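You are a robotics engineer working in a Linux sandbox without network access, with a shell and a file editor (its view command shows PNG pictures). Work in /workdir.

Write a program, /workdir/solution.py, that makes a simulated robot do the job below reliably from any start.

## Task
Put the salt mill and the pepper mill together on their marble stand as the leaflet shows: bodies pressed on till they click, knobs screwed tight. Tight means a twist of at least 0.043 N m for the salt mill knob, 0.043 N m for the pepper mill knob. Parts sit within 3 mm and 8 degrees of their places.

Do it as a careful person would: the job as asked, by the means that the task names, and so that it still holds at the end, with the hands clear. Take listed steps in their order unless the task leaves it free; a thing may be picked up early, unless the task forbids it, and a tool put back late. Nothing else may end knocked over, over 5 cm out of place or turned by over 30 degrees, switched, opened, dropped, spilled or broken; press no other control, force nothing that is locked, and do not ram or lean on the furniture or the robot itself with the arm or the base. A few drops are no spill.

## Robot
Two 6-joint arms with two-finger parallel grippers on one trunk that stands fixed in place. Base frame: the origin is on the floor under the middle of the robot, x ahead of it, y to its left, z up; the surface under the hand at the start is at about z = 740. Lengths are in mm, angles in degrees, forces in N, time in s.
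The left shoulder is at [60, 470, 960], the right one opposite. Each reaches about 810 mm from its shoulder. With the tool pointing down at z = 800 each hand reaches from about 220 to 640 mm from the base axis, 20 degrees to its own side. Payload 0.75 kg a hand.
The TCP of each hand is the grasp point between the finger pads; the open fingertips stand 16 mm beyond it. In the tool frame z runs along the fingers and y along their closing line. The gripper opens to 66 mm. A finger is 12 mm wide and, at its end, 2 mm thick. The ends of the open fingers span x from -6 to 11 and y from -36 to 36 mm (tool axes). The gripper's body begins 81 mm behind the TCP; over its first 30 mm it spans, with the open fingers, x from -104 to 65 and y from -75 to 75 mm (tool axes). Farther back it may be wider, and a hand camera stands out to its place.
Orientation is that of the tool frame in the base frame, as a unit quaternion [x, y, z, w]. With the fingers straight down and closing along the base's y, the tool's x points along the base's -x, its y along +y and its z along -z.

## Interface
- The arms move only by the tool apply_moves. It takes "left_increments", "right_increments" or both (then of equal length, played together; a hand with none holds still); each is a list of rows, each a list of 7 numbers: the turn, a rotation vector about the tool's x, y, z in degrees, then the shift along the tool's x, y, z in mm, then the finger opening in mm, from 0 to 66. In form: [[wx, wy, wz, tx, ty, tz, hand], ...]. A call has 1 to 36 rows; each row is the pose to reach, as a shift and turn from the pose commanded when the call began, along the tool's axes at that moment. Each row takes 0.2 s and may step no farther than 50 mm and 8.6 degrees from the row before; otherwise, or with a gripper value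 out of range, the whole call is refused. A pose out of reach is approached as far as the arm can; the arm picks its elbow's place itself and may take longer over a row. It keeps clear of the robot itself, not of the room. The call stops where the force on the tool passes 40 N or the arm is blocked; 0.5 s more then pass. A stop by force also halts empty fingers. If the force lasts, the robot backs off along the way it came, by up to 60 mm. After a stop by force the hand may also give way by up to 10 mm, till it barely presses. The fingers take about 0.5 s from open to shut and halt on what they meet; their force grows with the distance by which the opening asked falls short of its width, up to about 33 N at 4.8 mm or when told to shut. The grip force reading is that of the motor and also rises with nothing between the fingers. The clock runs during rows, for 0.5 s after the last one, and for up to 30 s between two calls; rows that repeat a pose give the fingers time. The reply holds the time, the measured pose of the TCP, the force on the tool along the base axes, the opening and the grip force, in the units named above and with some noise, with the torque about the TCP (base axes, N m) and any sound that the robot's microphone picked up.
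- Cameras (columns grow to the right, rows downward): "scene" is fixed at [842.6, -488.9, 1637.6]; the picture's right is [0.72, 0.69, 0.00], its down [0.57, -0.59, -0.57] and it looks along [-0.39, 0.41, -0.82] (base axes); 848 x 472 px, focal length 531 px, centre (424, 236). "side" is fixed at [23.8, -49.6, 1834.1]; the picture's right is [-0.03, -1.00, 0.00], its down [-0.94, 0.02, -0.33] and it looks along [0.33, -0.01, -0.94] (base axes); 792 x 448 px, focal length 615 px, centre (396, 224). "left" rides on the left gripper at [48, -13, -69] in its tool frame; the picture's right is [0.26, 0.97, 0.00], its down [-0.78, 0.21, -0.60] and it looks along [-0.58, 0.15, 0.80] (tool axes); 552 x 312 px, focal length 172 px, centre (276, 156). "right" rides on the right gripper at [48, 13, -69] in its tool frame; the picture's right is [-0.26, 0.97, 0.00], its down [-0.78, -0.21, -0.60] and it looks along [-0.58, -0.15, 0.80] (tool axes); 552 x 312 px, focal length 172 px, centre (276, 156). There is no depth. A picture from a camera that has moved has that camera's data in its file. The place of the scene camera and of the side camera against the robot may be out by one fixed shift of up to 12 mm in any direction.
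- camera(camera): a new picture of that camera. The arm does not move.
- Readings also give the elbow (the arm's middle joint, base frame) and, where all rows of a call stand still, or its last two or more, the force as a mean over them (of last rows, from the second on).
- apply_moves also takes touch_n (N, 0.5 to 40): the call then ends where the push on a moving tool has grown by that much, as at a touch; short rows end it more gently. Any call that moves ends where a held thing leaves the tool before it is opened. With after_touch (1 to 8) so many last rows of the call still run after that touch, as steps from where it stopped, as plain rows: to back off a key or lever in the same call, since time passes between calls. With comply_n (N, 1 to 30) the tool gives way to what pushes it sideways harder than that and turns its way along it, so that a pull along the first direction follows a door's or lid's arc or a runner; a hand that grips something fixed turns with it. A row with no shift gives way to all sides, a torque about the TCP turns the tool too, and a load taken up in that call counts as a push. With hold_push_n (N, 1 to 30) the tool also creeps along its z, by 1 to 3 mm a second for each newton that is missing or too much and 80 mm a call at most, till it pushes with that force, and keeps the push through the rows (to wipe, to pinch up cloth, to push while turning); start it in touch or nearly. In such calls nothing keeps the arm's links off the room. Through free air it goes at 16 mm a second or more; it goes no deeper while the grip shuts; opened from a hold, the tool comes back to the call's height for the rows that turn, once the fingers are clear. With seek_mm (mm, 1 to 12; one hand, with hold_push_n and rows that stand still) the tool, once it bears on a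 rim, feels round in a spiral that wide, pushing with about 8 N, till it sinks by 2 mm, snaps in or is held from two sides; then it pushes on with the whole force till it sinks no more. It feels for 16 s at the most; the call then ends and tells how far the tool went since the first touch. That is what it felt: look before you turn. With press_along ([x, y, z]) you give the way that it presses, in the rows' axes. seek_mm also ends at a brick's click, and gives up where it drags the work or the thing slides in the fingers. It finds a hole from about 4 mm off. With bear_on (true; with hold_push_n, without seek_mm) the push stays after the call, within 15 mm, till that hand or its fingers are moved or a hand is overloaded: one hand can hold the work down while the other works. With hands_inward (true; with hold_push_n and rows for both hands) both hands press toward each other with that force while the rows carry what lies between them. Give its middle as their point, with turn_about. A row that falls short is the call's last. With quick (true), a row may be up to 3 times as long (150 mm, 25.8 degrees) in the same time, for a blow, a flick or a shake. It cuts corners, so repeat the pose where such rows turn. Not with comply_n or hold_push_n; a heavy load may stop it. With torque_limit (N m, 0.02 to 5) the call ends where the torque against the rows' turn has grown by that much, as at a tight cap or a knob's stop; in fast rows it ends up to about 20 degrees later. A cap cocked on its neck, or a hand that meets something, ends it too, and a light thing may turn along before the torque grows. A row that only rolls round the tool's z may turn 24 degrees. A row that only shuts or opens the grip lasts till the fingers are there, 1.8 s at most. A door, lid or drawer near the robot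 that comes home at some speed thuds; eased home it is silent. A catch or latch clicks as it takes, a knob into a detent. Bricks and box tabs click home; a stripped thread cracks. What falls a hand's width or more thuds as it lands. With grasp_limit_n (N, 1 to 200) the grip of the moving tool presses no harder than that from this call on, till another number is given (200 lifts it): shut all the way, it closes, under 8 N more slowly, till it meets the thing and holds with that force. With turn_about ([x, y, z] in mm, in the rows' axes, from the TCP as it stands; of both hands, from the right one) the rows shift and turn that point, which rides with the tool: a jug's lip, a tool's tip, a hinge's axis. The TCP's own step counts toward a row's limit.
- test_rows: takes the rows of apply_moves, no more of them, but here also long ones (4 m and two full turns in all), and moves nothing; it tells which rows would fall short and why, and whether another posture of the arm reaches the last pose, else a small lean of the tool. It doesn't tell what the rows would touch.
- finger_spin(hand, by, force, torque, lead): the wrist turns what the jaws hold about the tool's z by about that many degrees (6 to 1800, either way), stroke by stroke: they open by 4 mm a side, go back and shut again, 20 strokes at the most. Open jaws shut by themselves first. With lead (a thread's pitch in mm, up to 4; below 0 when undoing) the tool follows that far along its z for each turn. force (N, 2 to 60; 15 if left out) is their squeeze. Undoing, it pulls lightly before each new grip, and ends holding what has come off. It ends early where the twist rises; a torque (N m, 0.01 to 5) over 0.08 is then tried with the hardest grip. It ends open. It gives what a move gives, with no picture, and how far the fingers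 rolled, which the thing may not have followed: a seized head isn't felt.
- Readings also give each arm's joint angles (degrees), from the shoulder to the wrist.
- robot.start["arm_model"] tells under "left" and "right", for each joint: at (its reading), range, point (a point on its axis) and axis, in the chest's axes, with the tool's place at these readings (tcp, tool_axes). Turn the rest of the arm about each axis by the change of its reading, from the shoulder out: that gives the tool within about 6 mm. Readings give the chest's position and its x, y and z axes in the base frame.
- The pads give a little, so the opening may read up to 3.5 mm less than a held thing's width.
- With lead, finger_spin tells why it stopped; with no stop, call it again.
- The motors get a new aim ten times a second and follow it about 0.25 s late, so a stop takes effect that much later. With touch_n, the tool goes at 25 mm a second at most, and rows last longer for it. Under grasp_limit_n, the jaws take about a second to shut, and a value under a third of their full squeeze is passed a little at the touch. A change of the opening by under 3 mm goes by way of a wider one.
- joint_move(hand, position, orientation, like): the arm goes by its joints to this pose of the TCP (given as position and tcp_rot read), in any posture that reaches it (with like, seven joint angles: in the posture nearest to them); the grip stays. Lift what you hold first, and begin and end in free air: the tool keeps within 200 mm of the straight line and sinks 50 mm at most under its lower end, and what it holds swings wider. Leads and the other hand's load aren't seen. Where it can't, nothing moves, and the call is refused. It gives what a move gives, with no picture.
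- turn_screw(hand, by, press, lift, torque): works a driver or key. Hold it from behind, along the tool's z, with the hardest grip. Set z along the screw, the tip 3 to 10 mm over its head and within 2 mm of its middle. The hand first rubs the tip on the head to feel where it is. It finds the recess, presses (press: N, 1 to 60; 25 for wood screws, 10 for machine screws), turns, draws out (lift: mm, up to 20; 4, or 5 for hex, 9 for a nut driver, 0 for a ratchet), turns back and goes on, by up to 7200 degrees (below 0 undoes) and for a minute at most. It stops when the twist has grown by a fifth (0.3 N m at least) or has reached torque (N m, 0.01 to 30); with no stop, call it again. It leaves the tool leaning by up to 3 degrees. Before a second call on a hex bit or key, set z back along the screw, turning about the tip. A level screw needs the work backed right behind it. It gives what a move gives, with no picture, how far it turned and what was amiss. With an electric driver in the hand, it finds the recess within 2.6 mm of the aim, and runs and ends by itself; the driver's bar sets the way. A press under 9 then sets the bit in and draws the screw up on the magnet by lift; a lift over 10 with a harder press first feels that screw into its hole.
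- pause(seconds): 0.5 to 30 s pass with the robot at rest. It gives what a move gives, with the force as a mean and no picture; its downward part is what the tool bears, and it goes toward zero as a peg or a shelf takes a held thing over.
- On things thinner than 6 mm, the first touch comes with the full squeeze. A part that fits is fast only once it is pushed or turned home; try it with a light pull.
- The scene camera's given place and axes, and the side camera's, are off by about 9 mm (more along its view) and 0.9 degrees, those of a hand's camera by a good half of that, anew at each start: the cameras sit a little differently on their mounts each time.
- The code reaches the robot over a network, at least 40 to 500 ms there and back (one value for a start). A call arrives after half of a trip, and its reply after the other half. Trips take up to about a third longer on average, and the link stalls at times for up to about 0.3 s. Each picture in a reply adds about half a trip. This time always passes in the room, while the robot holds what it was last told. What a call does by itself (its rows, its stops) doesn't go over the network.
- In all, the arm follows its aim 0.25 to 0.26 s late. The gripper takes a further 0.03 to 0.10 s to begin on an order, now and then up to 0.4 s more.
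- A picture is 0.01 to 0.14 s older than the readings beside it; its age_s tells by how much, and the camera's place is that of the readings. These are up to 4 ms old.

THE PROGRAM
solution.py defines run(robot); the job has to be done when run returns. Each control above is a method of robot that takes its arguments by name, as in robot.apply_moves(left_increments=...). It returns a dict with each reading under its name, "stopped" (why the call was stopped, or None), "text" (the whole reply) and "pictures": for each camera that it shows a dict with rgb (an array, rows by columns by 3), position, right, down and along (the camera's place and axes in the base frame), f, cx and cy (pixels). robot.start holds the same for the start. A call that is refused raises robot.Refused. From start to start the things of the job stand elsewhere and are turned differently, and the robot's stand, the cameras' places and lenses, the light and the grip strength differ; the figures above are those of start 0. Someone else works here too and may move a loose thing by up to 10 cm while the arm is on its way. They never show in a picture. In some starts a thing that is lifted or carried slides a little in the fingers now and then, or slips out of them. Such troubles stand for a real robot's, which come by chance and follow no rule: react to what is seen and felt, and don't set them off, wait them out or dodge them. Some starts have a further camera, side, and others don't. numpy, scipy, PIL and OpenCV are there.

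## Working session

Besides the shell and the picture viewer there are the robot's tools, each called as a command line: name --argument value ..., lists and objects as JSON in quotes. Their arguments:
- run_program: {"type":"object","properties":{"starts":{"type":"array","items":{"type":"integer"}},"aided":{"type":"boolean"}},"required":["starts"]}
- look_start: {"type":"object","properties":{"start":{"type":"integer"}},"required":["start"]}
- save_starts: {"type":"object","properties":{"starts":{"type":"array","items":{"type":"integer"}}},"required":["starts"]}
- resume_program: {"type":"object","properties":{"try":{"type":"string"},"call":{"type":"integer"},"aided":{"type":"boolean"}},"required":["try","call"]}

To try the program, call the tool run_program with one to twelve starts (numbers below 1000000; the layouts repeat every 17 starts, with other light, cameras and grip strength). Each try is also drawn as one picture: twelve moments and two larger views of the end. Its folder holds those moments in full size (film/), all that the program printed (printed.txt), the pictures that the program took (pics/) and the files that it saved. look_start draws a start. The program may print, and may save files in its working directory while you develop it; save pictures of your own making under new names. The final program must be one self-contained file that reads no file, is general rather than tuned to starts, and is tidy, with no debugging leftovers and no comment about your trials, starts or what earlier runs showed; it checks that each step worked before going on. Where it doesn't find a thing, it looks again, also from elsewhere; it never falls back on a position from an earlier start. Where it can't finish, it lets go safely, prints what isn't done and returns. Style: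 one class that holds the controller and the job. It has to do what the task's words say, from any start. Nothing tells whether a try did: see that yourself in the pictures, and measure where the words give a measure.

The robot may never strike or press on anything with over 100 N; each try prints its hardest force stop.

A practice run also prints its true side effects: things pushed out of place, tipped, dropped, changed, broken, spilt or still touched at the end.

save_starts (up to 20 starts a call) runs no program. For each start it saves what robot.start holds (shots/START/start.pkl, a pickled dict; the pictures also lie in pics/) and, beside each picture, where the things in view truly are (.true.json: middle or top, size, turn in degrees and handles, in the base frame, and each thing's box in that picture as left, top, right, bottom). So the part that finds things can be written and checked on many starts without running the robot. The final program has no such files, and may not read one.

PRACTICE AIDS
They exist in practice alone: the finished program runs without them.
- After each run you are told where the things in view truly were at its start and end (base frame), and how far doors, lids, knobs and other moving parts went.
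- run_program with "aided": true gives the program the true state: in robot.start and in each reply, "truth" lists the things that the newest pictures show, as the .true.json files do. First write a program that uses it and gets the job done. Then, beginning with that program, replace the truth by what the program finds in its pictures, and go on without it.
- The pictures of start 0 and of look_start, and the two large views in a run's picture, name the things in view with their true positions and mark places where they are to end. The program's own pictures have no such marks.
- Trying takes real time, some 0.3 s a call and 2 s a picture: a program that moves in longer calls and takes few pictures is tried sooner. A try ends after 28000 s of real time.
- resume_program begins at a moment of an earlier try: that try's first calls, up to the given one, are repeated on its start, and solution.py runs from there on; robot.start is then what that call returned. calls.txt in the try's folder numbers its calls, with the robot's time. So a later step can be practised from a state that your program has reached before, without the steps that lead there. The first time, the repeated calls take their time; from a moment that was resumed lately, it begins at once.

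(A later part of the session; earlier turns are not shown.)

```bash
cd /workdir/dev; wc src/*.py; cat src/a_geom.py src/b_shape.py
```

```text
  196  1100  7744 src/a_geom.py
  404  2999 22310 src/b_shape.py
  115   536  5171 src/c_core.py
  114   727  6350 src/d_move.py
  399  2680 23676 src/e_see.py
  213  1566 13579 src/f_plan.py
 1441  9608 78830 total
"""Assembles a salt mill and a pepper mill on their marble stand.

Lengths are in mm, angles in degrees, poses are 4 x 4 matrices in the base frame.

The hand cameras find the parts by their outlines. One Kalman filter holds the errors of the arms,
of the cameras and of every thing, so that each picture calibrates the robot and places the parts.
"""
import functools
import math
from types import SimpleNamespace as Record

import cv2
import numpy as np
from scipy.optimize import LinearConstraint, milp
from scipy.spatial import cKDTree
from scipy.spatial.transform import Rotation

RAD = np.pi / 180
UP = np.array([0.0, 0.0, 1.0])


# ---------------------------------------------------------------- poses

def turn(vector):
    """Rotation matrix of a rotation vector."""
    return Rotation.from_rotvec(np.asarray(vector, float) * RAD).as_matrix()


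def turn_of(matrix):
    """Rotation vector of a rotation matrix."""
    return Rotation.from_matrix(matrix).as_rotvec() / RAD


def about(axis, angle):
    """Rotation matrices about the coordinate axis 0, 1 or 2."""
    angle = np.asarray(angle, float) * RAD
    i, j = (axis + 1) % 3, (axis + 2) % 3
    out = np.zeros(angle.shape + (3, 3))
    out[..., axis, axis] = 1
    out[..., i, i] = out[..., j, j] = np.cos(angle)
    out[..., j, i] = np.sin(angle)
    out[..., i, j] = -out[..., j, i]
    return out


def pose(place=(0, 0, 0), axes=np.eye(3)):
    place = np.asarray(place, float)
    out = np.zeros(np.broadcast_shapes(place.shape[:-1], axes.shape[:-2]) + (4, 4))
    out[..., :3, :3], out[..., :3, 3], out[..., 3, 3] = axes, place, 1
    return out


def invert(frame):
    axes = np.swapaxes(frame[..., :3, :3], -1, -2)
    return pose(-(axes @ frame[..., :3, 3:])[..., 0], axes)


def apply(frame, points):
    """Points given in a frame (or in each of several), in the parent's coordinates."""
    points = np.asarray(points)
    if points.ndim == 1:
        return frame[..., :3, :3] @ points + frame[..., :3, 3]
    return points @ np.swapaxes(frame[..., :3, :3], -1, -2) + frame[..., None, :3, 3]


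def shifted(frame, shift):
    """A pose moved along the base axes."""
    return pose(shift) @ frame


def twist(step):
    """The pose of a small step: three shifts and three turns."""
    return pose(step[..., :3], turn(step[..., 3:]))


def twist_of(frame):
    return np.r_[frame[:3, 3], turn_of(frame[:3, :3])]


def carry_over(frame):
    """Matrix that takes a small step of a parent to the step that a frame fixed in it makes."""
    back = frame[:3, :3].T
    out = np.zeros((6, 6))
    out[:3, :3] = out[3:, 3:] = back
    out[:3, 3:] = back @ np.cross(np.eye(3), frame[:3, 3]).T * RAD
    return out


def norm(vectors):
    return np.sqrt((np.asarray(vectors) ** 2).sum(-1))


def unit(vectors):
    return vectors / (norm(vectors)[..., None] + 1e-12)


def lean(frame):
    """Angle between the z of a pose and the vertical."""
    return np.arccos(np.clip(frame[..., 2, 2], -1, 1)) / RAD


def upright(frame):
    """The smallest rotation that stands the z of a pose upright."""
    return turn(unit(np.cross(frame[:3, 2] + [1e-9, 0, 0], UP)) * lean(frame))


def pointing(heading, tilt):
    """Tool axes with the fingers down, raised by the tilt towards the heading."""
    return about(2, heading) @ about(1, 180 - np.asarray(tilt, float))


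def grid(*axes):
    """All combinations of some values, as one flat array for each."""
    return [a.ravel() for a in np.meshgrid(*axes, indexing="ij")]


# ---------------------------------------------------------------- arms

SHOULDERS = {"left": np.array([60.0, 470.0, 960.0]), "right": np.array([60.0, -470.0, 960.0])}
UPPER_ARM, FOREARM, HAND = 305.94, 300.0, 199.6
# Joints: waist, shoulder, elbow, forearm roll, wrist pitch, hand roll.
JOINT_LOW = np.array([-175, -92.7, -9.3, -175, -105, -175])
JOINT_HIGH = np.array([175, 81.3, 166.7, 175, 126, 175])
JOINT_ZERO = np.array([0, 11.31, -11.31, 0, 0, 0])
JOINT_SIGN = {"left": np.array([-1, 1, 1, -1, 1, -1]), "right": np.ones(6)}


def chain(side, joints):
    """Tool pose, the places of elbow and wrist, and the joints' axes."""
    waist, shoulder, elbow, roll, pitch, spin = np.moveaxis(joints, -1, 0)
    base = about(2, waist)
    fore = base @ about(1, shoulder + elbow - 90) @ about(0, roll)
    axes = fore @ about(1, pitch) @ about(0, spin) @ about(1, 90)
    middle = SHOULDERS[side] + UPPER_ARM * (base @ about(1, shoulder))[..., 2]
    wrist = middle + FOREARM * fore[..., 0]
    hinges = [base[..., 2], base[..., 1], base[..., 1], fore[..., 0], fore[..., 1], axes[..., 2]]
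    return Record(tool=pose(wrist + HAND * axes[..., 2], axes), elbow=middle, wrist=wrist,
                  hinges=np.stack(hinges, -2))


def jacobian(side, joints, point):
    """How a point on the tool shifts and the tool turns, in base axes, for a degree of each joint."""
    arm = chain(side, joints)
    pivots = np.array([SHOULDERS[side]] * 2 + [arm.elbow] + [arm.wrist] * 3)
    return np.vstack([np.cross(arm.hinges, point - pivots).T * RAD, arm.hinges.T])


def solve(side, tool, bend):
    """Joint angles for tool poses, with the wrist bent down (1) or up (-1), and the arm's stretch."""
    axes = tool[..., :3, :3]
    wrist = tool[..., :3, 3] - HAND * axes[..., 2] - SHOULDERS[side]
    out, height, stretch = norm(wrist[..., :2]), wrist[..., 2], norm(wrist)
    waist = np.arctan2(wrist[..., 1], wrist[..., 0]) / RAD
    cosine = (UPPER_ARM ** 2 + stretch ** 2 - FOREARM ** 2) / (2 * UPPER_ARM * stretch)
    shoulder = np.arctan2(out, height) - np.arccos(np.clip(cosine, -1, 1))
    slope = np.arctan2(UPPER_ARM * np.cos(shoulder) - height, out - UPPER_ARM * np.sin(shoulder))
    m = about(1, -slope / RAD) @ about(2, -waist) @ axes @ about(1, -90)
    angles = [waist * RAD, shoulder, slope - shoulder + np.pi / 2,
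              np.arctan2(bend * m[..., 1, 0], -bend * m[..., 2, 0]),
              bend * np.arccos(np.clip(m[..., 0, 0], -1, 1)),
              np.arctan2(bend * m[..., 0, 1], bend * m[..., 0, 2])]
    return np.stack(angles, -1) / RAD, stretch


def joint_lag(side, joints):
    """Reading less command of each joint, when it has risen and when it has fallen."""
    arm = chain(side, joints)
    out = about(2, joints[0])[:, 0]
    upper, fore, hand = np.sin(joints[1] * RAD), arm.hinges[3] @ out, arm.hinges[5] @ out
    shoulder, elbow = 0.35 * upper + 0.35 * fore + 0.1 * hand, 0.8 * fore + 0.2 * hand
    pitch, roll = 0.3 * np.cross(arm.hinges[5], -UP) @ arm.hinges[4:2:-1].T
    return np.array([[-0.1, 0.7 * shoulder - 0.14, -0.08, roll - 0.2, pitch - 0.22, -0.2],
                     [0.1, 3.4 * shoulder - 0.2, 1.2 * elbow, roll + 0.2, pitch + 0.22, 0.2]])


def strain(joints, stretch):
    """How awkward a posture is; infinite if the arm cannot work in it."""
    room, pitch = np.minimum(joints - JOINT_LOW, JOINT_HIGH - joints).min(-1), joints[..., 4]
    cost = (np.maximum(stretch - 540, 0) / 40) ** 3 + (np.maximum(35 - np.abs(pitch), 0) / 12) ** 2
    cost += (np.maximum(18 - room, 0) / 10) ** 2 + 0.7 * (pitch < 0) + (joints[..., 3] / 110) ** 2
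    return np.where((room > 3) & (stretch < 601) & (np.abs(pitch) > 12), cost, np.inf)


JOINT_SETS = np.stack(grid(*[(0, 1)] * 6), 1)[1:]
REVERSAL_SPREAD = np.array([0.05, 0.2, 0.15, 0.08, 0.08, 0.1])
PLAY_LIMIT = np.array([0.4, 1.2, 0.8, 0.6, 0.6, 0.6])
JOINT_SPREAD = np.array([1.3, 0.7, 0.8, 2.3, 1.6, 2.3])
FLEX_SPREAD = np.array([0.9, 0.9, 0.9, 0.2, 0.2, 0.2])
FLEX_RANGE = np.array([60, 40, 40, 90, 90, 120])
MOUNT_SPREAD = np.array([3.2, 3.2, 7.5, 0.45, 0.45, 0.45])


def camera_pose(picture):
    axes = np.array([picture["right"], picture["down"], picture["along"]]).T
    return pose(picture["position"], Rotation.from_matrix(axes).as_matrix())


# ---------------------------------------------------------------- shapes

def lathe(section):
    """A round solid, from its half section (radius, height), listed counter-clockwise."""
    corners = np.array(section, float)
    sides = np.roll(corners, -1, 0) - corners
    normals = unit(sides[:, ::-1] * [1, -1])
    before = np.roll(normals, 1, 0)
    bends = np.arctan2(before[:, 0] * normals[:, 1] - before[:, 1] * normals[:, 0], (before * normals).sum(1))
    radius, height = corners.max(0)
    cells = np.zeros((int(height * 4) + 17, int(radius * 4) + 9), np.uint8)
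    filled = np.where(corners[:, :1] > 0, corners, corners - [2, 0])
    cv2.fillPoly(cells, [np.round((filled * 4 + [0, 8]) * 16).astype(np.int32)], 1, shift=4)
    return Record(corners=corners, sides=sides, normals=normals, before=before, bends=bends / RAD,
                  radius=radius, height=height, core=cv2.erode(cells, np.ones((3, 3))) > 0,
                  husk=cv2.dilate(cells, np.ones((7, 7))) > 0, outlines={})


def within(cells, points):
    """Which points lie in the cells of a round solid's section."""
    radius = np.minimum(np.hypot(points[..., 0], points[..., 1]) * 4 + 0.5, cells.shape[1] - 1)
    height = np.clip(points[..., 2] * 4 + 8.5, 0, cells.shape[0] - 1)
    return cells[height.astype(int), radius.astype(int)]


def lathe_outline(solid, eye, gap):
    """Points on the rims and flanks that an eye sees of a round solid; their tangents and normals."""
    off = math.hypot(eye[0], eye[1])
    key = (round(math.atan2(off, eye[2]) / RAD / 3), round(8 * math.log(math.hypot(off, eye[2]))), round(4 * math.log(gap)))
    if key not in solid.outlines:
        rounded = about(1, 3 * key[0] + 0.01)[:, 2] * math.exp(key[1] / 8)
        solid.outlines[key] = trace_outline(solid, rounded, math.exp(key[2] / 4))
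    return solid.outlines[key] @ about(2, math.atan2(eye[1], eye[0]) / RAD).T


def trace_outline(solid, eye, gap):
    """The same for an eye in the plane of x and z."""
    off = abs(eye[0])
    radius, height = solid.corners.T
    counts = np.where(radius > 0, np.maximum(np.round(np.pi * radius / gap), 3) * 2, 0).astype(int)
    rim, angle = spread_out(counts)
    sight = np.c_[off * np.cos(2 * np.pi * angle) - radius[rim], eye[2] - height[rim]]
    first, second = (solid.before[rim] * sight).sum(1) > 0, (solid.normals[rim] * sight).sum(1) > 0
    seen = (first != second) & (solid.bends[rim] > 0) | first & second & (np.abs(solid.bends[rim]) > 50)
    rim, angle = rim[seen], 2 * np.pi * angle[seen]

    rise = eye[2] - height
    cosine = (solid.normals[:, 0] * radius - solid.normals[:, 1] * rise) / (solid.normals[:, 0] * off + 1e-9)
    length = np.abs(solid.sides[:, 1] * off - solid.sides[:, 0] * rise * cosine) / np.hypot(off, rise)
    grazed = (solid.normals[:, 0] > 1e-3) & (np.abs(cosine) < 1)
    flank, share = spread_out(np.where(grazed, np.round(length / gap), 0).astype(int))
    half = np.arccos(cosine[flank])
    flank, share = np.tile(flank, 2), np.tile(share, 2)

    angle = np.r_[angle, half, -half]
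    cos, sin = np.cos(angle), np.sin(angle)
    points, tangents, normals = (np.c_[flat[:, 0] * cos, flat[:, 0] * sin, flat[:, 1]] for flat in (
        np.r_[solid.corners[rim], solid.corners[flank] + share[:, None] * solid.sides[flank]],
        solid.sides[np.r_[rim, flank]], np.r_[solid.before[rim] + solid.normals[rim], solid.normals[flank]]))
    tangents[:len(rim)] = np.c_[-sin, cos, 0 * cos][:len(rim)]
    steps = RAY_STEPS[RAY_STEPS < max(2 * solid.radius, solid.height)]
    hidden = within(solid.core, points[:, None] + unit(eye - points)[:, None] * steps[:, None]).any(1)
    return np.stack([points, unit(tangents), normals])[:, ~hidden]


def spread_out(counts):
    """For so many evenly spaced points on each of some curves: the curve and the share of its length."""
    which = np.repeat(np.arange(len(counts)), counts)
    return which, (np.arange(len(which)) - (np.cumsum(counts) - counts)[which] + 0.5) / counts[which]


def shape(solids=(), lines=(), box=None):
    """Round solids, each with its place; straight edges; and a bounding box.

    An edge is its start, its end, the way out of the shape, and the way that an eye must lie to see it.
    """
    lines = np.array(lines, float).reshape(-1, 4, 3)
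    ends = lines[:, :2].reshape(-1, 3)
    return Record(bounds=None if box is None else np.stack(grid(*box.T), 1), solids=solids, lines=lines, box=box, hulls=[ends], coiled=False, middle=ends.mean(0),
                  size=norm(ends - ends.mean(0)).max())


def part(*section, coiled=False, lying=90.0):
    """A shape that is one round solid. Its girth is the outer radius at each height."""
    solid = lathe(section)
    if coiled:
        solid.bends = np.sign(solid.bends)
    heights = np.arange(0.25, solid.height, 0.5)
    radii = np.array([np.nonzero(solid.husk[int(4 * z + 8)])[0].max(initial=3) / 4 - 0.75 for z in heights])
    levels = np.unique(solid.corners[:, 1])
    circle = about(2, np.arange(0, 360, 20))[:, :, 0]
    hulls = [np.concatenate([circle * np.interp(z + inward, heights, radii) + UP * z for z, inward in ((low, 1), (high, -1))])
             for low, high in zip(levels, levels[1:])]
    skin = [circle[::2] * radii[i] + UP * heights[i] for i in np.linspace(2, len(radii) - 1, 2 + len(radii) // 20, dtype=int)]
    bounds = np.stack(grid([-solid.radius, solid.radius], [-solid.radius, solid.radius], [0, solid.height]), 1)
    return Record(skin=np.concatenate(skin), bounds=bounds, solids=[(np.zeros(3), solid)], lines=np.zeros((0, 4, 3)), box=None, hulls=hulls, coiled=coiled, lying=lying,
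                  radius=solid.radius, height=solid.height, girth=(heights, radii),
                  middle=UP * solid.height / 2, size=np.hypot(solid.radius, solid.height / 2))


def plate(length, width, depth, corner, solids=()):
    """A slab below the origin, with rounded corners."""
    half, lines = np.array([length, width, 0]) / 2, []
    for out in np.array([[1, 0, 0], [0, 1, 0], [-1, 0, 0], [0, -1, 0]]):
        along = np.cross(UP, out) * (half - corner)
        ends = np.array([out * half - along, out * half + along])
        lines += [[*ends, out + UP, UP], [*(ends - UP * depth), out - UP, out - 0.3 * UP]]
    return shape(solids, lines, np.array([-half - UP * depth, half]))


def outline(form, eye, gap):
    """Points on the edges that an eye sees of a shape, their tangents and their normals."""
    pieces = []
    if len(form.lines):
        start, end, outward, facing = np.moveaxis(form.lines, 1, 0)
        seen, way = ((eye - start) * facing).sum(1) >= 0, end - start
        line, share = spread_out(seen * np.minimum(norm(way) / gap, 30).astype(int))
        pieces.append(np.stack([start[line] + share[:, None] * way[line], unit(way)[line], outward[line]]))
    for place, solid in form.solids:
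        pieces.append(lathe_outline(solid, eye - place, gap))
        pieces[-1][0] += place
    return np.concatenate(pieces, 1)


def blocks(solid, eye, points):
    """Which points a round solid hides from an eye, all in the solid's axes."""
< truncated lines 332-336 >
...:
        steps = nearest[hidden, None] + np.arange(-size, size, 1.8)
        inside = within(solid.husk, points[hidden, None] + steps[..., None] * rays[hidden, None])
        hidden[hidden] = (inside & (steps > 3) & (steps < far[hidden, None])).any(1)
    return hidden


def loft(*levels):
    """Corners of a convex piece of the gripper, from rectangles (z, x from, x to, y from, y to)."""
    return np.array([(x, y, z) for z, *spans in levels for x in spans[:2] for y in spans[2:]], float)


def both_fingers(points, opening):
    """Points of the finger on the +y side, measured from its tip's inner face, for both fingers."""
    return [(points + [0, opening / 2, 0]) * [1, sign, 1] for sign in (1, -1)]


@functools.cache
def hand_skin(opening):
    """Points all over the gripper, and how much room each needs."""
    points = []
    for corners in [finger for piece in FINGER for finger in both_fingers(piece, opening)] + PALM:
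        box, gap = corners.reshape(2, 2, 2, 3), 6 - 0.11 * corners[:, 2].mean()
        shares = np.array(grid(*(np.linspace(0, 1, int(norm(np.diff(box, axis=i)).max() / gap) + 2) for i in range(3))))
        shares = shares[:, (shares % 1 == 0).any(0)]
        points.append(np.einsum("in,jn,kn,ijkd->nd", *np.stack([1 - shares, shares], 1), box))
    points = np.concatenate(points)
    return points, np.clip(0.09 * (5 - points[:, 2]), 0, 10)


def finger_shape(opening):
    ends = both_fingers(FINGER_EDGES[:, :2], opening)
    return shape(lines=[np.concatenate([end, FINGER_EDGES[:, 2:] * [1, sign, 1]], 1)
                        for end, sign in zip(ends, (1, -1))])


FINGER_EDGES = np.array([[(9.99, 2.48, 14.59), (16.6, 15.91, -17.55), (1, 1, 0.5), (0, 0, 0)],
                         [(8.0, 0.01, 15.64), (0.0, 0.04, 15.47), (0, -1, 1), (0, 0, 0)],
                         [(-1.08, 0.43, 11.7), (-20.68, 5.79, -41.38), (-1, -1, 0.3), (0, 0, 0)]])
FINGER = [loft((15.6, -0.5, 10, 0, 2.3), (-38, -20, 21, 5.4, 24)),
          loft((-38, -20, 21, 5.4, 24), (-48, -24, 30, 6.3, 25)),
          loft((-48, -24, 30, 6.3, 25), (-58, -24, 28, 7.3, 26)),
          loft((-58, -24, 22, 7.3, 26), (-72, -22, 22, 8, 27))]
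PALM = [loft((-72, -20, 27, -76, 76), (-97, -20, 27, -76, 76)),
        loft((-84, -37, 10, -22, 22), (-130, -65, 30, -30, 30)),
        loft((-88, -106, -65, -24, 24), (-132, -115, -65, -24, 24)),
        loft((-62, 40, 65, -26, 26), (-94, 30, 65, -26, 26)),
        loft((-130, -34, 34, -34, 34), (-225, -34, 34, -34, 34))]
RAY_STEPS = np.array([1, 2, 3, 4.5, 6, 8, 10, 12, 14.5, 17, 20, 23, 26, 30, 34, 38, 43, 48, 54, 60, 68, 76, 86, 96])

SHAPES = {
    "foot": part((0, 0), (26.2, 0), (27, 1), (27, 11.8), (20.3, 11.8), (20.3, 18), (17.8, 18), (17.8, 10), (3.1, 10),
                 (3.1, 2), (0, 2)),
    "shaft": part((0, 0), (2.5, 0), (2.5, 6.7), (11.6, 6.7), (6.4, 21.5), (3.9, 21.5), (3.9, 137), (2.3, 139),
                  (2.3, 155), (0, 155), lying=93.6),
    "ring": part((12.7, 0.4), (16.8, 0.4), (17, 18), (12.7, 18)),
    "spring": part((0, 0), (6.1, 0), (6.1, 22), (0, 22), coiled=True),
    "body": part((21, 0), (26.5, 0), (26.4, 12), (25.3, 22), (23.1, 35), (21.2, 48), (21.3, 58), (22.3, 68),
                 (23.9, 79), (25.3, 88), (24.4, 100), (13.6, 99.8), (13.6, 30), (21, 20)),
    "bush": part((3.9, 0), (13.5, 0), (13.5, 7.3), (19, 7.3), (19, 16), (3.9, 16)),
    "top": part((3.2, 0), (22.3, 0), (23.7, 8), (25.6, 16), (25.3, 20), (24.1, 25.4), (21.2, 29.5), (15.1, 32.7),
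                (8, 34), (3.2, 34)),
    "knob": part((0, 0), (6.7, 0), (8.4, 1.5), (8.4, 14.7), (5.5, 18.6), (0, 18.6)),
}
SEATS = {"salt": np.array([-52.0, 6.4, 0.0]), "pepper": np.array([52.0, 6.4, 0.0])}
SEAT_RIM = lathe([(28, 2), (30.8, 2), (30.8, 4.9), (28, 4.9)])
SHAPES["stand"] = plate(199.4, 99.4, 17.5, 4, [(place, SEAT_RIM) for place in SEATS.values()])
SHAPES["socket"] = part((0, 0), (14, 0), (14, 9), (0, 9))
SHAPES["seat"] = part(*SEAT_RIM.corners)
SHAPES["board"] = plate(270, 240, 12, 14)
SHAPES["leaflet"] = shape(lines=[[(0, -210, 0), (0, 210, 0), -UP, 0 * UP]]
                          + [[(0, y, 0), (0, y, 297), (0, y / 210, 0), 0 * UP] for y in (-210, 210)],
                          box=np.array([[0, -210, 0], [120, 210, 297]]))
LEAFLET_LEAN = 28.0
TABLE, BOARD_TOP, STAND_TOP = 740.0, 752.0, 758.0


# ---------------------------------------------------------------- pictures

def new_view(rgb, focal, centre, **more):
    """A picture as logarithmic brightness and colour, with a field of its edges' directions."""
    mix = np.float32([[1 / 3, 1 / 3, 1 / 3], [0.8, -0.8, 0], [0.3, 0.3, -0.6]])
    image = cv2.GaussianBlur(np.log(rgb.astype(np.float32) + 25) @ mix.T, (0, 0), 0.6)
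    field, noise = edge_field(image)
    return Record(rgb=rgb, image=image, noise=noise, field=field, focal=focal, centre=centre,
                  cover=np.full(image.shape[:2], np.inf, np.float32), **more)


def edge_field(image, noise=None):
    """The direction of the edges at each pixel, as long as they are clear, and the image's noise."""
    dx, dy = cv2.Sobel(image, cv2.CV_32F, 1, 0) / 8, cv2.Sobel(image, cv2.CV_32F, 0, 1) / 8
    xx, xy, yy = (cv2.GaussianBlur((a * b).sum(2), (0, 0), 0.6) for a, b in ((dx, dx), (dx, dy), (dy, dy)))
    noise = noise or float(np.sqrt(np.percentile((xx + yy)[:200:2, ::2], 35)))
    return np.dstack([xx - yy, 2 * xy]) / (xx + yy + (4 * noise) ** 2)[..., None], noise


def coil_view(view, depth):
    """A view in which wire coils at about that depth are solid and bright, and plain edges are gone."""
    size = max(5, 2 * round(2.5 * view.focal / depth) + 1)
    disc, light = cv2.getStructuringElement(cv2.MORPH_ELLIPSE, (size, size)), view.image[..., 0].copy()
    busy = cv2.morphologyEx(light, cv2.MORPH_CLOSE, disc) - cv2.morphologyEx(light, cv2.MORPH_OPEN, disc)
    image = np.dstack([cv2.GaussianBlur(np.minimum(4 * busy, 1), (0, 0), 0.8) / np.float32(1.414)] * 2)
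    return Record(**{**vars(view), "image": image, "field": edge_field(image, 0.025)[0], "noise": 0.025, "clues": {}})


def project(view, points):
    """Pixels of points given in the camera's axes."""
    scale = view.focal / np.maximum(points[..., 2], 3.0)
    return np.stack([view.centre[0] + points[..., 0] * scale, view.centre[1] + points[..., 1] * scale], -1)


def lookup(image, pixels):
    """An image's values at pixels; zero outside it."""
    flat = np.ascontiguousarray(pixels.reshape(-1, pixels.shape[-2], 2), np.float32)
    values = cv2.remap(image, flat, None, cv2.INTER_LINEAR, borderMode=cv2.BORDER_CONSTANT)
    return values.reshape(pixels.shape[:-1] + image.shape[2:])


def edges_of(view, form, local, spacing=2.5):
    """The edges that a shape with this pose in the camera's axes should make in a view."""
    middle = apply(local, form.middle)
    gap = spacing * max(middle[2], 60) / view.focal
    own, tangents, normals = outline(form, invert(local)[:3, 3], gap)
    points = apply(local, own)
    pixels = project(view, points)
    across = unit(project(view, points + 0.1 * tangents @ local[:3, :3].T) - pixels)[:, ::-1] * [1, -1]
    outward = project(view, points + 0.1 * normals @ local[:3, :3].T) - pixels
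    across *= np.where((outward * across).sum(1) < 0, -1, 1)[:, None]
    return Record(own=own, points=points, pixels=pixels, across=across)


def keep(edges, chosen):
    return Record(**{name: values[chosen] for name, values in vars(edges).items()})


def in_sight(view, pixels, depth):
    """Which pixels lie in the picture with no gripper in front of that depth."""
    height, width = view.cover.shape
    column, row = np.moveaxis(np.round(np.clip(pixels, 0, [width - 1, height - 1])).astype(int), -1, 0)
    inside = (column > 1) & (row > 1) & (column < width - 2) & (row < height - 2)
    return inside & (view.cover[row, column] > depth)


def point_rates(edges, local):
    """How the edges' points move before the camera with a small step of their shape (points, 3, 6)."""
    shifts = np.broadcast_to(local[:3, :3], (len(edges.own), 3, 3))
    return np.concatenate([shifts, np.cross(edges.own[:, None], shifts) * RAD], 2)


def pixel_rates(view, points, rates):
    """The same for their pixels (points, 2, 6)."""
    depth = points[:, 2, None, None]
    return (rates[:, :2] - points[:, :2, None] / depth * rates[:, 2:]) * view.focal / depth


def doubled(across):
    """Directions in the form of a view's field, which is the same for opposite ones."""
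    return np.stack([across[..., 0] ** 2 - across[..., 1] ** 2, 2 * across[..., 0] * across[..., 1]], -1)


def agreement(field, pixels, codes):
    """How well a field matches the edges' directions at their pixels."""
    values = lookup(field, pixels)
    return values[..., 0] * codes[..., 0] + values[..., 1] * codes[..., 1]


def best_step(view, field, points, codes, rates, spread, random):
    """Searches the likely steps of a shape for the one at which its edges match a field best."""
    sizes, axes = np.linalg.eigh(spread)
    root = axes * np.sqrt(np.maximum(sizes, 0))
    every = slice(None, None, 1 + len(codes) // 90)
    moves, points, codes = rates[every] @ root, points[every], codes[every]
    shifts = pixel_rates(view, points, moves).reshape(-1, 6)
    effect, ways = np.linalg.eigh(shifts.T @ shifts / len(points))
    effect = np.sqrt(np.maximum(effect, 1e-9))
    tries, blur = np.zeros((1, 6)), max(effect[-1] / 3, 0.7)
    scale, count = 1.3 * (effect > 0.3), 1500 if effect[-1] > 2 else 300
    while True:
        around = random.standard_normal((len(tries), count // len(tries), 6)) * scale @ ways.T
        tries = np.r_[tries, (tries[:, None] + around).reshape(-1, 6)]
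        soft = cv2.GaussianBlur(field, (0, 0), blur) if blur > 0.8 else field
        pixels = project(view, points + (tries @ moves.reshape(-1, 6).T).reshape(len(tries), -1, 3))
        match = agreement(soft, pixels, codes).mean(1)
        score = match / max(match.max(), 0.02) - 0.012 * (tries ** 2).sum(1)
        tries = tries[np.argsort(-score)[:10]]
        if blur < 0.5:
            return root @ tries[0]
        scale, blur, count = np.minimum(1.2 * blur / effect, 0.6) * (effect > 0.3), blur / 1.6, 500


def find_edges(view, edges, window):
    """How far across each expected edge the picture's edge lies, and how clear that is."""
    reach = np.arange(-window - 1, window + 1.01, 0.5)
    along = edges.across[:, ::-1] * [1, -1]
    strip = lookup(view.image, edges.pixels[:, None, None] + along[:, None, None] * np.array([-1.2, 0, 1.2])[:, None, None]
                   + edges.across[:, None, None] * reach[:, None])
    change = strip[:, :, 2:] - strip[:, :, :-2]
    slope, reach = norm(change.mean(1)), reach[2:-2]
    peaks = (slope[:, 1:-1] >= slope[:, 2:]) & (slope[:, 1:-1] > slope[:, :-2])
    worth = peaks * slope[:, 1:-1] / (slope[:, 1:-1] + 4 * view.noise) * np.exp(-(reach / window) ** 2)
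    best, each = worth.argmax(1), np.arange(len(worth))
    low, top, high = (slope[each, best + i] for i in range(3))
    offsets = reach[best] + 0.25 * (low - high) / np.minimum(low - 2 * top + high, -1e-9)
    turned = agreement(view.field, (edges.pixels + edges.across * reach[best, None])[None], doubled(edges.across))[0]
    return np.clip(offsets, -window, window), (worth[each, best] > 0) * np.clip(1.3 * turned, 0, 1)


def weigh_edges(rates, across, offsets, weights):
    """Information on a shape's step from its edges' offsets, allowing for errors that edges share."""
    rows = np.c_[rates, across, np.ones(len(rates))]
    weights = weights / (0.3 ** 2 * max(1, weights.sum() / 30))
    information, pull = rows.T @ (rows * weights[:, None]), rows.T @ (weights * offsets)
    shared = information[:6, 6:] @ np.linalg.inv(information[6:, 6:] + np.diag([0.12 ** -2] * 2 + [0.2 ** -2]))
    return information[:6, :6] - shared @ information[6:, :6], pull[:6] - shared @ pull[6:]


def headings_at(tilt, count):
    """Tilts of one size about evenly spread level axes."""
    return tilt * about(2, np.arange(count) * 360 / count)[:, :2, 0]


STANDING = np.r_[np.zeros((1, 2)), headings_at(22, 6)]
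REST_TILTS = {"foot": STANDING, "top": STANDING, "bush": STANDING, "shaft": headings_at(90, 36),
              "body": np.r_[STANDING, headings_at(90, 18)], "knob": np.r_[STANDING, headings_at(90, 8)],
              "ring": np.r_[STANDING, headings_at(90, 12)[:6]], "spring": np.r_[STANDING[:1], headings_at(90, 12)[:6]]}
# Radius and height of a circle on each part; its brightness and yellowness against the table, for each mill.
TONES = {"foot": ((23, 12), (0.08, -0.02), (-1.03, -0.04)), "shaft": ((7, 15), (-0.1, 0.05), (-0.9, 0.03)),
         "ring": ((15, 18), (0.1, -0.03), (-0.73, -0.02)), "spring": ((3, 11), (-0.47, 0.02), (-0.47, 0.02)),
         "body": ((12, 50), (-0.15, 0.06), (-1.05, 0.07)), "bush": ((12, 16), (-0.32, -0.04), (-0.32, -0.04)),
         "top": ((18, 26), (0.14, -0.01), (-1.03, 0.06)), "knob": ((5, 13), (-0.22, 0.0), (-0.57, 0.35))}
AREA = np.array([[236, 740], [-630, 630]])


# The leaflet's steps. Each part is gripped at "hold" above its bottom, where it is "width" across. Its bottom meets
# the mill at "mouth" above the stand and ends at "rest"; the fingers let it go "drop" above that.
PARTS = {
    "foot": Record(hold=13, width=53.1, mouth=5, rest=0, drop=2.8),
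    "shaft": Record(hold=80, width=5.0, mouth=10, rest=2, drop=1),
    "ring": Record(hold=11, width=32.9, mouth=157, rest=10, drop=17),
    "spring": Record(hold=13, width=11.9, mouth=157, rest=23, drop=14),
    "body": Record(hold=88, width=49.0, mouth=157, rest=12, drop=0),
    "bush": Record(hold=14, width=36.7, mouth=157, rest=105, drop=3.5),
    "top": Record(hold=18, width=50.6, mouth=157, rest=113, drop=0.5),
    "knob": Record(hold=11, width=16.0, mouth=157, rest=152, drop=0.5),
}
PINCH = pose([3, 0, 9])
GRASP_TILTS = np.array([-55, -45, -35, -25, -10, 0, 15, 25, 30, 35, 40, 45, 50, 55, 65, 75])
KNOB_TIGHT = 147
STANDOFF, HOVER, LINK_RADIUS, ABOVE_ALL = 90, 30, 48, 930
# Places from which the left hand overlooks its side of the table: x, y, heading and tilt.
OUTLOOKS = np.array([(270, 440, 0, -20), (340, 470, 30, -15), (440, 450, -10, -15), (500, 400, -35, -5),
                     (490, 190, -15, 0), (420, 70, -45, 5), (300, 20, -60, -10), (290, 100, -40, -10),
                     (370, 160, 15, -10), (260, 200, -5, -25), (340, 300, -65, -15)])


def opening_for(kind):
    return min(66, max(round(PARTS[kind].width + 15), 30))


def grasps(height, heading, tilt):
    """Tool poses, in a round part's axes, that pinch it at a height."""
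    return pose(UP * height, pointing(heading, tilt)) @ invert(PINCH)


def backed(tool, distance):
    """A tool pose drawn back along the fingers."""
    return tool @ pose(-UP * distance)


def squared(frame):
    """The pose of a round part, turned about its axis so that its y is level."""
    return frame @ pose(axes=about(2, np.arctan2(frame[2, 1], frame[2, 0]) / RAD * (lean(frame) > 4)))
```

```bash
cd /workdir/dev; cat src/c_core.py src/d_move.py
```

```text
class MillJob:
    """Controller and job."""

    def __init__(self, robot):
        self.robot = robot
        self.nodes, self.things, self.lost, self.sounds = [], [], [], []
        self.floor = ABOVE_ALL
        self.cov = np.zeros((0, 0))
        self.random = np.random.default_rng(0)
        self.arms = [self.new_arm(side, robot.start) for side in SHOULDERS]
        self.read(robot.start)

    # ------------------------------------------------------------ the filter

    def new_node(self, kind, parent, local, spread, **more):
        """Adds a frame whose place in its parent is known as well as the spread says."""
        size = len(self.cov)
        self.cov = np.pad(self.cov, (0, 6))
        self.cov[size:, size:] = np.diag(np.square(spread))
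        node = Record(kind=kind, parent=parent, local=local, at=slice(size, size + 6), **more)
        self.nodes.append(node)
        return node

    def new_arm(self, side, reply):
        arm = self.new_node("arm", None, None, JOINT_SPREAD, side=side, offsets=np.zeros(6), held=None,
                            play=np.zeros((2, 6)), way=np.zeros(6), way_out=None, opening=reply[side + "_grip_width"])
        read = self.read_pose(side, reply)
        arm.joints = solve(side, read, np.sign(reply[side + "_joint angles"][5]))[0]
        arm.aim = arm.joints.copy()
        arm.tool = self.new_node("tool", arm, np.eye(4), FLEX_SPREAD)
        arm.mount = invert(read) @ camera_pose(reply["pictures"][side])
        arm.camera = self.new_node("camera", arm.tool, arm.mount.copy(), MOUNT_SPREAD)
        return arm

    def frame(self, node):
        """The best guess of a node's true pose."""
        return np.eye(4) if node is None else self.frame(node.parent) @ node.local

    def slope(self, node):
        """How a node's pose, in its own axes, depends on the filter's state."""
        out = np.zeros((6, len(self.cov)))
        if node is None:
            return out
        if node.kind == "arm":
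            tool = self.frame(node)
            rates = jacobian(node.side, node.joints + node.offsets, tool[:3, 3])
            out[:, node.at] = np.kron(np.eye(2), tool[:3, :3].T) @ rates
            return out
        out = carry_over(node.local) @ self.slope(node.parent)
        out[:, node.at] += np.eye(6)
        return out

    def relation(self, node, other):
        """A node's pose as seen from another, and how it depends on the state."""
        local = invert(self.frame(other)) @ self.frame(node)
        return local, self.slope(node) - carry_over(local) @ self.slope(other)

    def absorb(self, slope, information, pull):
        """Takes in a measurement, given in information form."""
        spread = self.cov @ slope.T
        gain = spread @ np.linalg.inv(np.eye(len(slope)) + information @ slope @ spread)
        step = gain @ pull
        self.cov -= gain @ information @ spread.T
        self.cov = (self.cov + self.cov.T) / 2
        for node in self.nodes:
            if node.kind == "arm":
                node.offsets = node.offsets + step[node.at]
                node.local = chain(node.side, node.joints + node.offsets).tool
            else:
                node.local = node.local @ twist(step[node.at])

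    def attach(self, node, parent):
        """From now on the node moves with another parent."""
        node.local, slope = self.relation(node, parent)
        node.parent = parent
        self.cov[node.at] = slope @ self.cov
        self.cov[:, node.at] = self.cov @ slope.T

    def reset(self, node, parent, local, spread):
        """Forgets what was known of a node and puts it somewhere."""
        node.parent, node.local = parent, local
        self.cov[node.at] = self.cov[:, node.at] = 0
        self.doubt(node, spread)

    def doubt(self, node, spread, axes=np.eye(3)):
        """A node may have moved by this much, along and about some axes given in its own."""
        spans = np.kron(np.eye(2), axes) * spread
        self.cov[node.at, node.at] += spans @ spans.T

    # ------------------------------------------------------------ readings

    @staticmethod
    def read_pose(side, reply):
        return pose(reply[side + "_position"], Rotation.from_quat(reply[side + "_tcp_rot"]).as_matrix())

    def read(self, reply):
        for arm in self.arms:
            side = arm.side
            bend = np.copysign(1, reply[side + "_joint angles"][5])
            self.read_joints(arm, solve(side, self.read_pose(side, reply), bend)[0])
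            arm.width = reply[side + "_grip_width"]
            arm.force = np.array(reply[side + "_wrist_force"])
            arm.moment = np.array(reply[side + "_moment"])
        return reply

    def read_joints(self, arm, joints):
        """Takes a new reading; what the arm's flex was known to be fades as the posture changes."""
        keep = np.exp(-norm((joints - arm.joints) / FLEX_RANGE))
        arm.joints, arm.local = joints, chain(arm.side, joints + arm.offsets).tool
        arm.tool.local = twist(keep * twist_of(arm.tool.local))
        self.cov[arm.tool.at] *= keep
        self.cov[:, arm.tool.at] *= keep
        self.doubt(arm.tool, FLEX_SPREAD * np.sqrt(1 - keep ** 2))


    # ------------------------------------------------------------ moving

    def joints_for(self, arm, tools, bend=None):
        """The joint readings at which the tool truly has these poses, and how awkward each posture is."""
        bend = np.sign(arm.joints[4] + arm.offsets[4]) if bend is None else bend
        joints, stretch = solve(arm.side, tools @ invert(arm.tool.local), bend)
        return joints - arm.offsets, strain(joints - arm.offsets, stretch)

    def aims_for(self, arm, path):
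        """The commands that make the joints follow a path, in spite of their sag and friction."""
        aims, aim, last = [], arm.aim, arm.joints
        for joints in path:
            rising, falling = joint_lag(arm.side, joints) + arm.play
            moves = np.abs(joints - last) > 0.01
            aim = np.where(moves, joints - np.where(joints > last, rising, falling), aim)
            arm.way = np.where(moves, np.sign(joints - last), arm.way)
            last = np.where(moves, joints, last)
            aims.append(aim)
        return aims

    def learn_lag(self, arm, before):
        """Corrects the expected lag of each joint that has just moved freely."""
        for way, sign in enumerate((1, -1)):
            error = arm.joints - arm.aim - joint_lag(arm.side, arm.joints)[way] - arm.play[way]
            moved = (arm.way == sign) & (sign * (arm.joints - before) > 0.04)
            arm.play[way] = np.clip(arm.play[way] + 0.7 * moved * error, -PLAY_LIMIT, PLAY_LIMIT)

    def call(self, arm, name, **arguments):
        """Moves an arm and notes what is heard; fails if the arm is stopped or loses what it holds."""
        reply = self.read(getattr(self.robot, name)(**arguments))
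        self.sounds += [sound for sound in str(reply.get("heard")).replace(",", " ").split() if sound in ("snap", "pop")]
        if reply["stopped"]:
            arm.aim = arm.joints.copy()
        for hand in self.arms:
            if hand.held and hand.width < 0.8 * PARTS[hand.held.kind].width - 1.5:
                part, hand.held = hand.held, None
                self.lose(part)
                raise RuntimeError(f"the {part.kind} slipped out of the fingers")
        if reply["stopped"]:
            raise RuntimeError(reply["stopped"])

    def command(self, arm, aims, pace=20.0, **options):
        """Sends joint commands as rows that step no farther than the pace."""
        steps, last = [], arm.aim
        for aim in aims:
            ends = chain(arm.side, np.array([last, aim])).tool
            way = twist_of(invert(ends[0]) @ ends[1])
            count = int(max(norm(way[:3]) / pace, norm(way[3:]) / 7.5, np.abs(aim - last).max() / 12)) + 1
            steps += [last + (aim - last) * (i + 1) / count for i in range(count)]
            last = aim
        for first in range(0, len(steps), 36):
            some = np.array(steps[first:first + 36])
            ways = invert(chain(arm.side, arm.aim).tool) @ chain(arm.side, some).tool
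            rows = np.c_[turn_of(ways[:, :3, :3]), ways[:, :3, 3], np.full(len(some), arm.opening)]
            arm.aim = some[-1]
            self.call(arm, "apply_moves", **{arm.side + "_increments": rows.tolist()}, **options)

    def glide(self, arm, *goals, pace=20.0, free=True):
        """Takes the tool through some poses in straight lines."""
        frames, last = [], self.frame(arm.tool)
        for goal in goals:
            way, angle = goal[:3, 3] - last[:3, 3], turn_of(goal[:3, :3] @ last[:3, :3].T)
            count = int(max(norm(way) / (0.9 * pace), norm(angle) / 6)) + 1
            shares = np.arange(1, count + 1)[:, None] / count
            frames += list(pose(last[:3, 3] + shares * way, turn(shares * angle) @ last[:3, :3]))
            last = goal
        path = np.r_[[arm.joints], self.joints_for(arm, np.array(frames))[0]]
        if np.abs(np.diff(path, axis=0)).max() > 45:
            raise RuntimeError("the wrist cannot follow a straight line here")
        self.command(arm, self.aims_for(arm, path[1:]), pace)
        if free:
            self.learn_lag(arm, path[max(len(path) - 4, 0)])

    def nudge(self, arm, frame, goal, scales, free=True):
        """Brings a frame that rides with the tool to a near goal, by the joints that will do it most exactly.

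        The scales are the errors that count alike: sideways, in height, in lean and in spin.
        """
        weights = 1 / np.repeat(scales, [2, 1, 2, 1])
        wanted = weights * np.r_[goal[:3, 3] - frame[:3, 3], turn_of(goal[:3, :3] @ frame[:3, :3].T)]
        rates = weights[:, None] * jacobian(arm.side, arm.joints + arm.offsets, frame[:3, 3])
        used = rates * JOINT_SETS[:, None]
        steps = np.linalg.solve(used.swapaxes(1, 2) @ used + 0.05 * np.eye(6), (wanted @ used)[..., None])[..., 0]
        errors = JOINT_SETS * (np.where(steps * arm.way > 0, 0.3, 1) * REVERSAL_SPREAD + 0.05 * np.abs(steps))
        step = steps[(norm(steps @ rates.T - wanted) ** 2 + norm(errors * norm(rates.T)) ** 2).argmin()]
        before = arm.joints
        self.command(arm, self.aims_for(arm, [before + step]), 8.0)
        if free:
            self.learn_lag(arm, before)

    def swing(self, arm, joints, splits=2):
        """Goes through free air to another posture, each joint turning evenly."""
        before, rest = arm.joints, arm.aim
        arm.aim = self.aims_for(arm, [joints])[0]
        tool = chain(arm.side, arm.aim).tool
        like = np.insert((arm.aim - JOINT_ZERO) * JOINT_SIGN[arm.side], 2, 0.0)
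        try:
            self.call(arm, "joint_move", hand=arm.side, position=tool[:3, 3].tolist(), like=like.tolist(),
                      orientation=Rotation.from_matrix(tool[:3, :3]).as_quat().tolist())
            self.learn_lag(arm, before)
        except self.robot.Refused as refusal:
            arm.aim = rest
            if not splits:
                raise RuntimeError(str(refusal)) from None
            halfway = before + np.outer([0.5, 0.35, 0.65], joints - before)
            self.swing(arm, halfway[np.minimum(np.abs(halfway[:, 4]), 15).argmax()], splits - 1)
            self.swing(arm, joints, splits - 1)

    def grip(self, arm, opening, force=None):
        """Sets the fingers, with the arm at rest."""
        arm.opening = float(opening)
        self.command(arm, [arm.aim], **({"grasp_limit_n": force} if force else {}))
```

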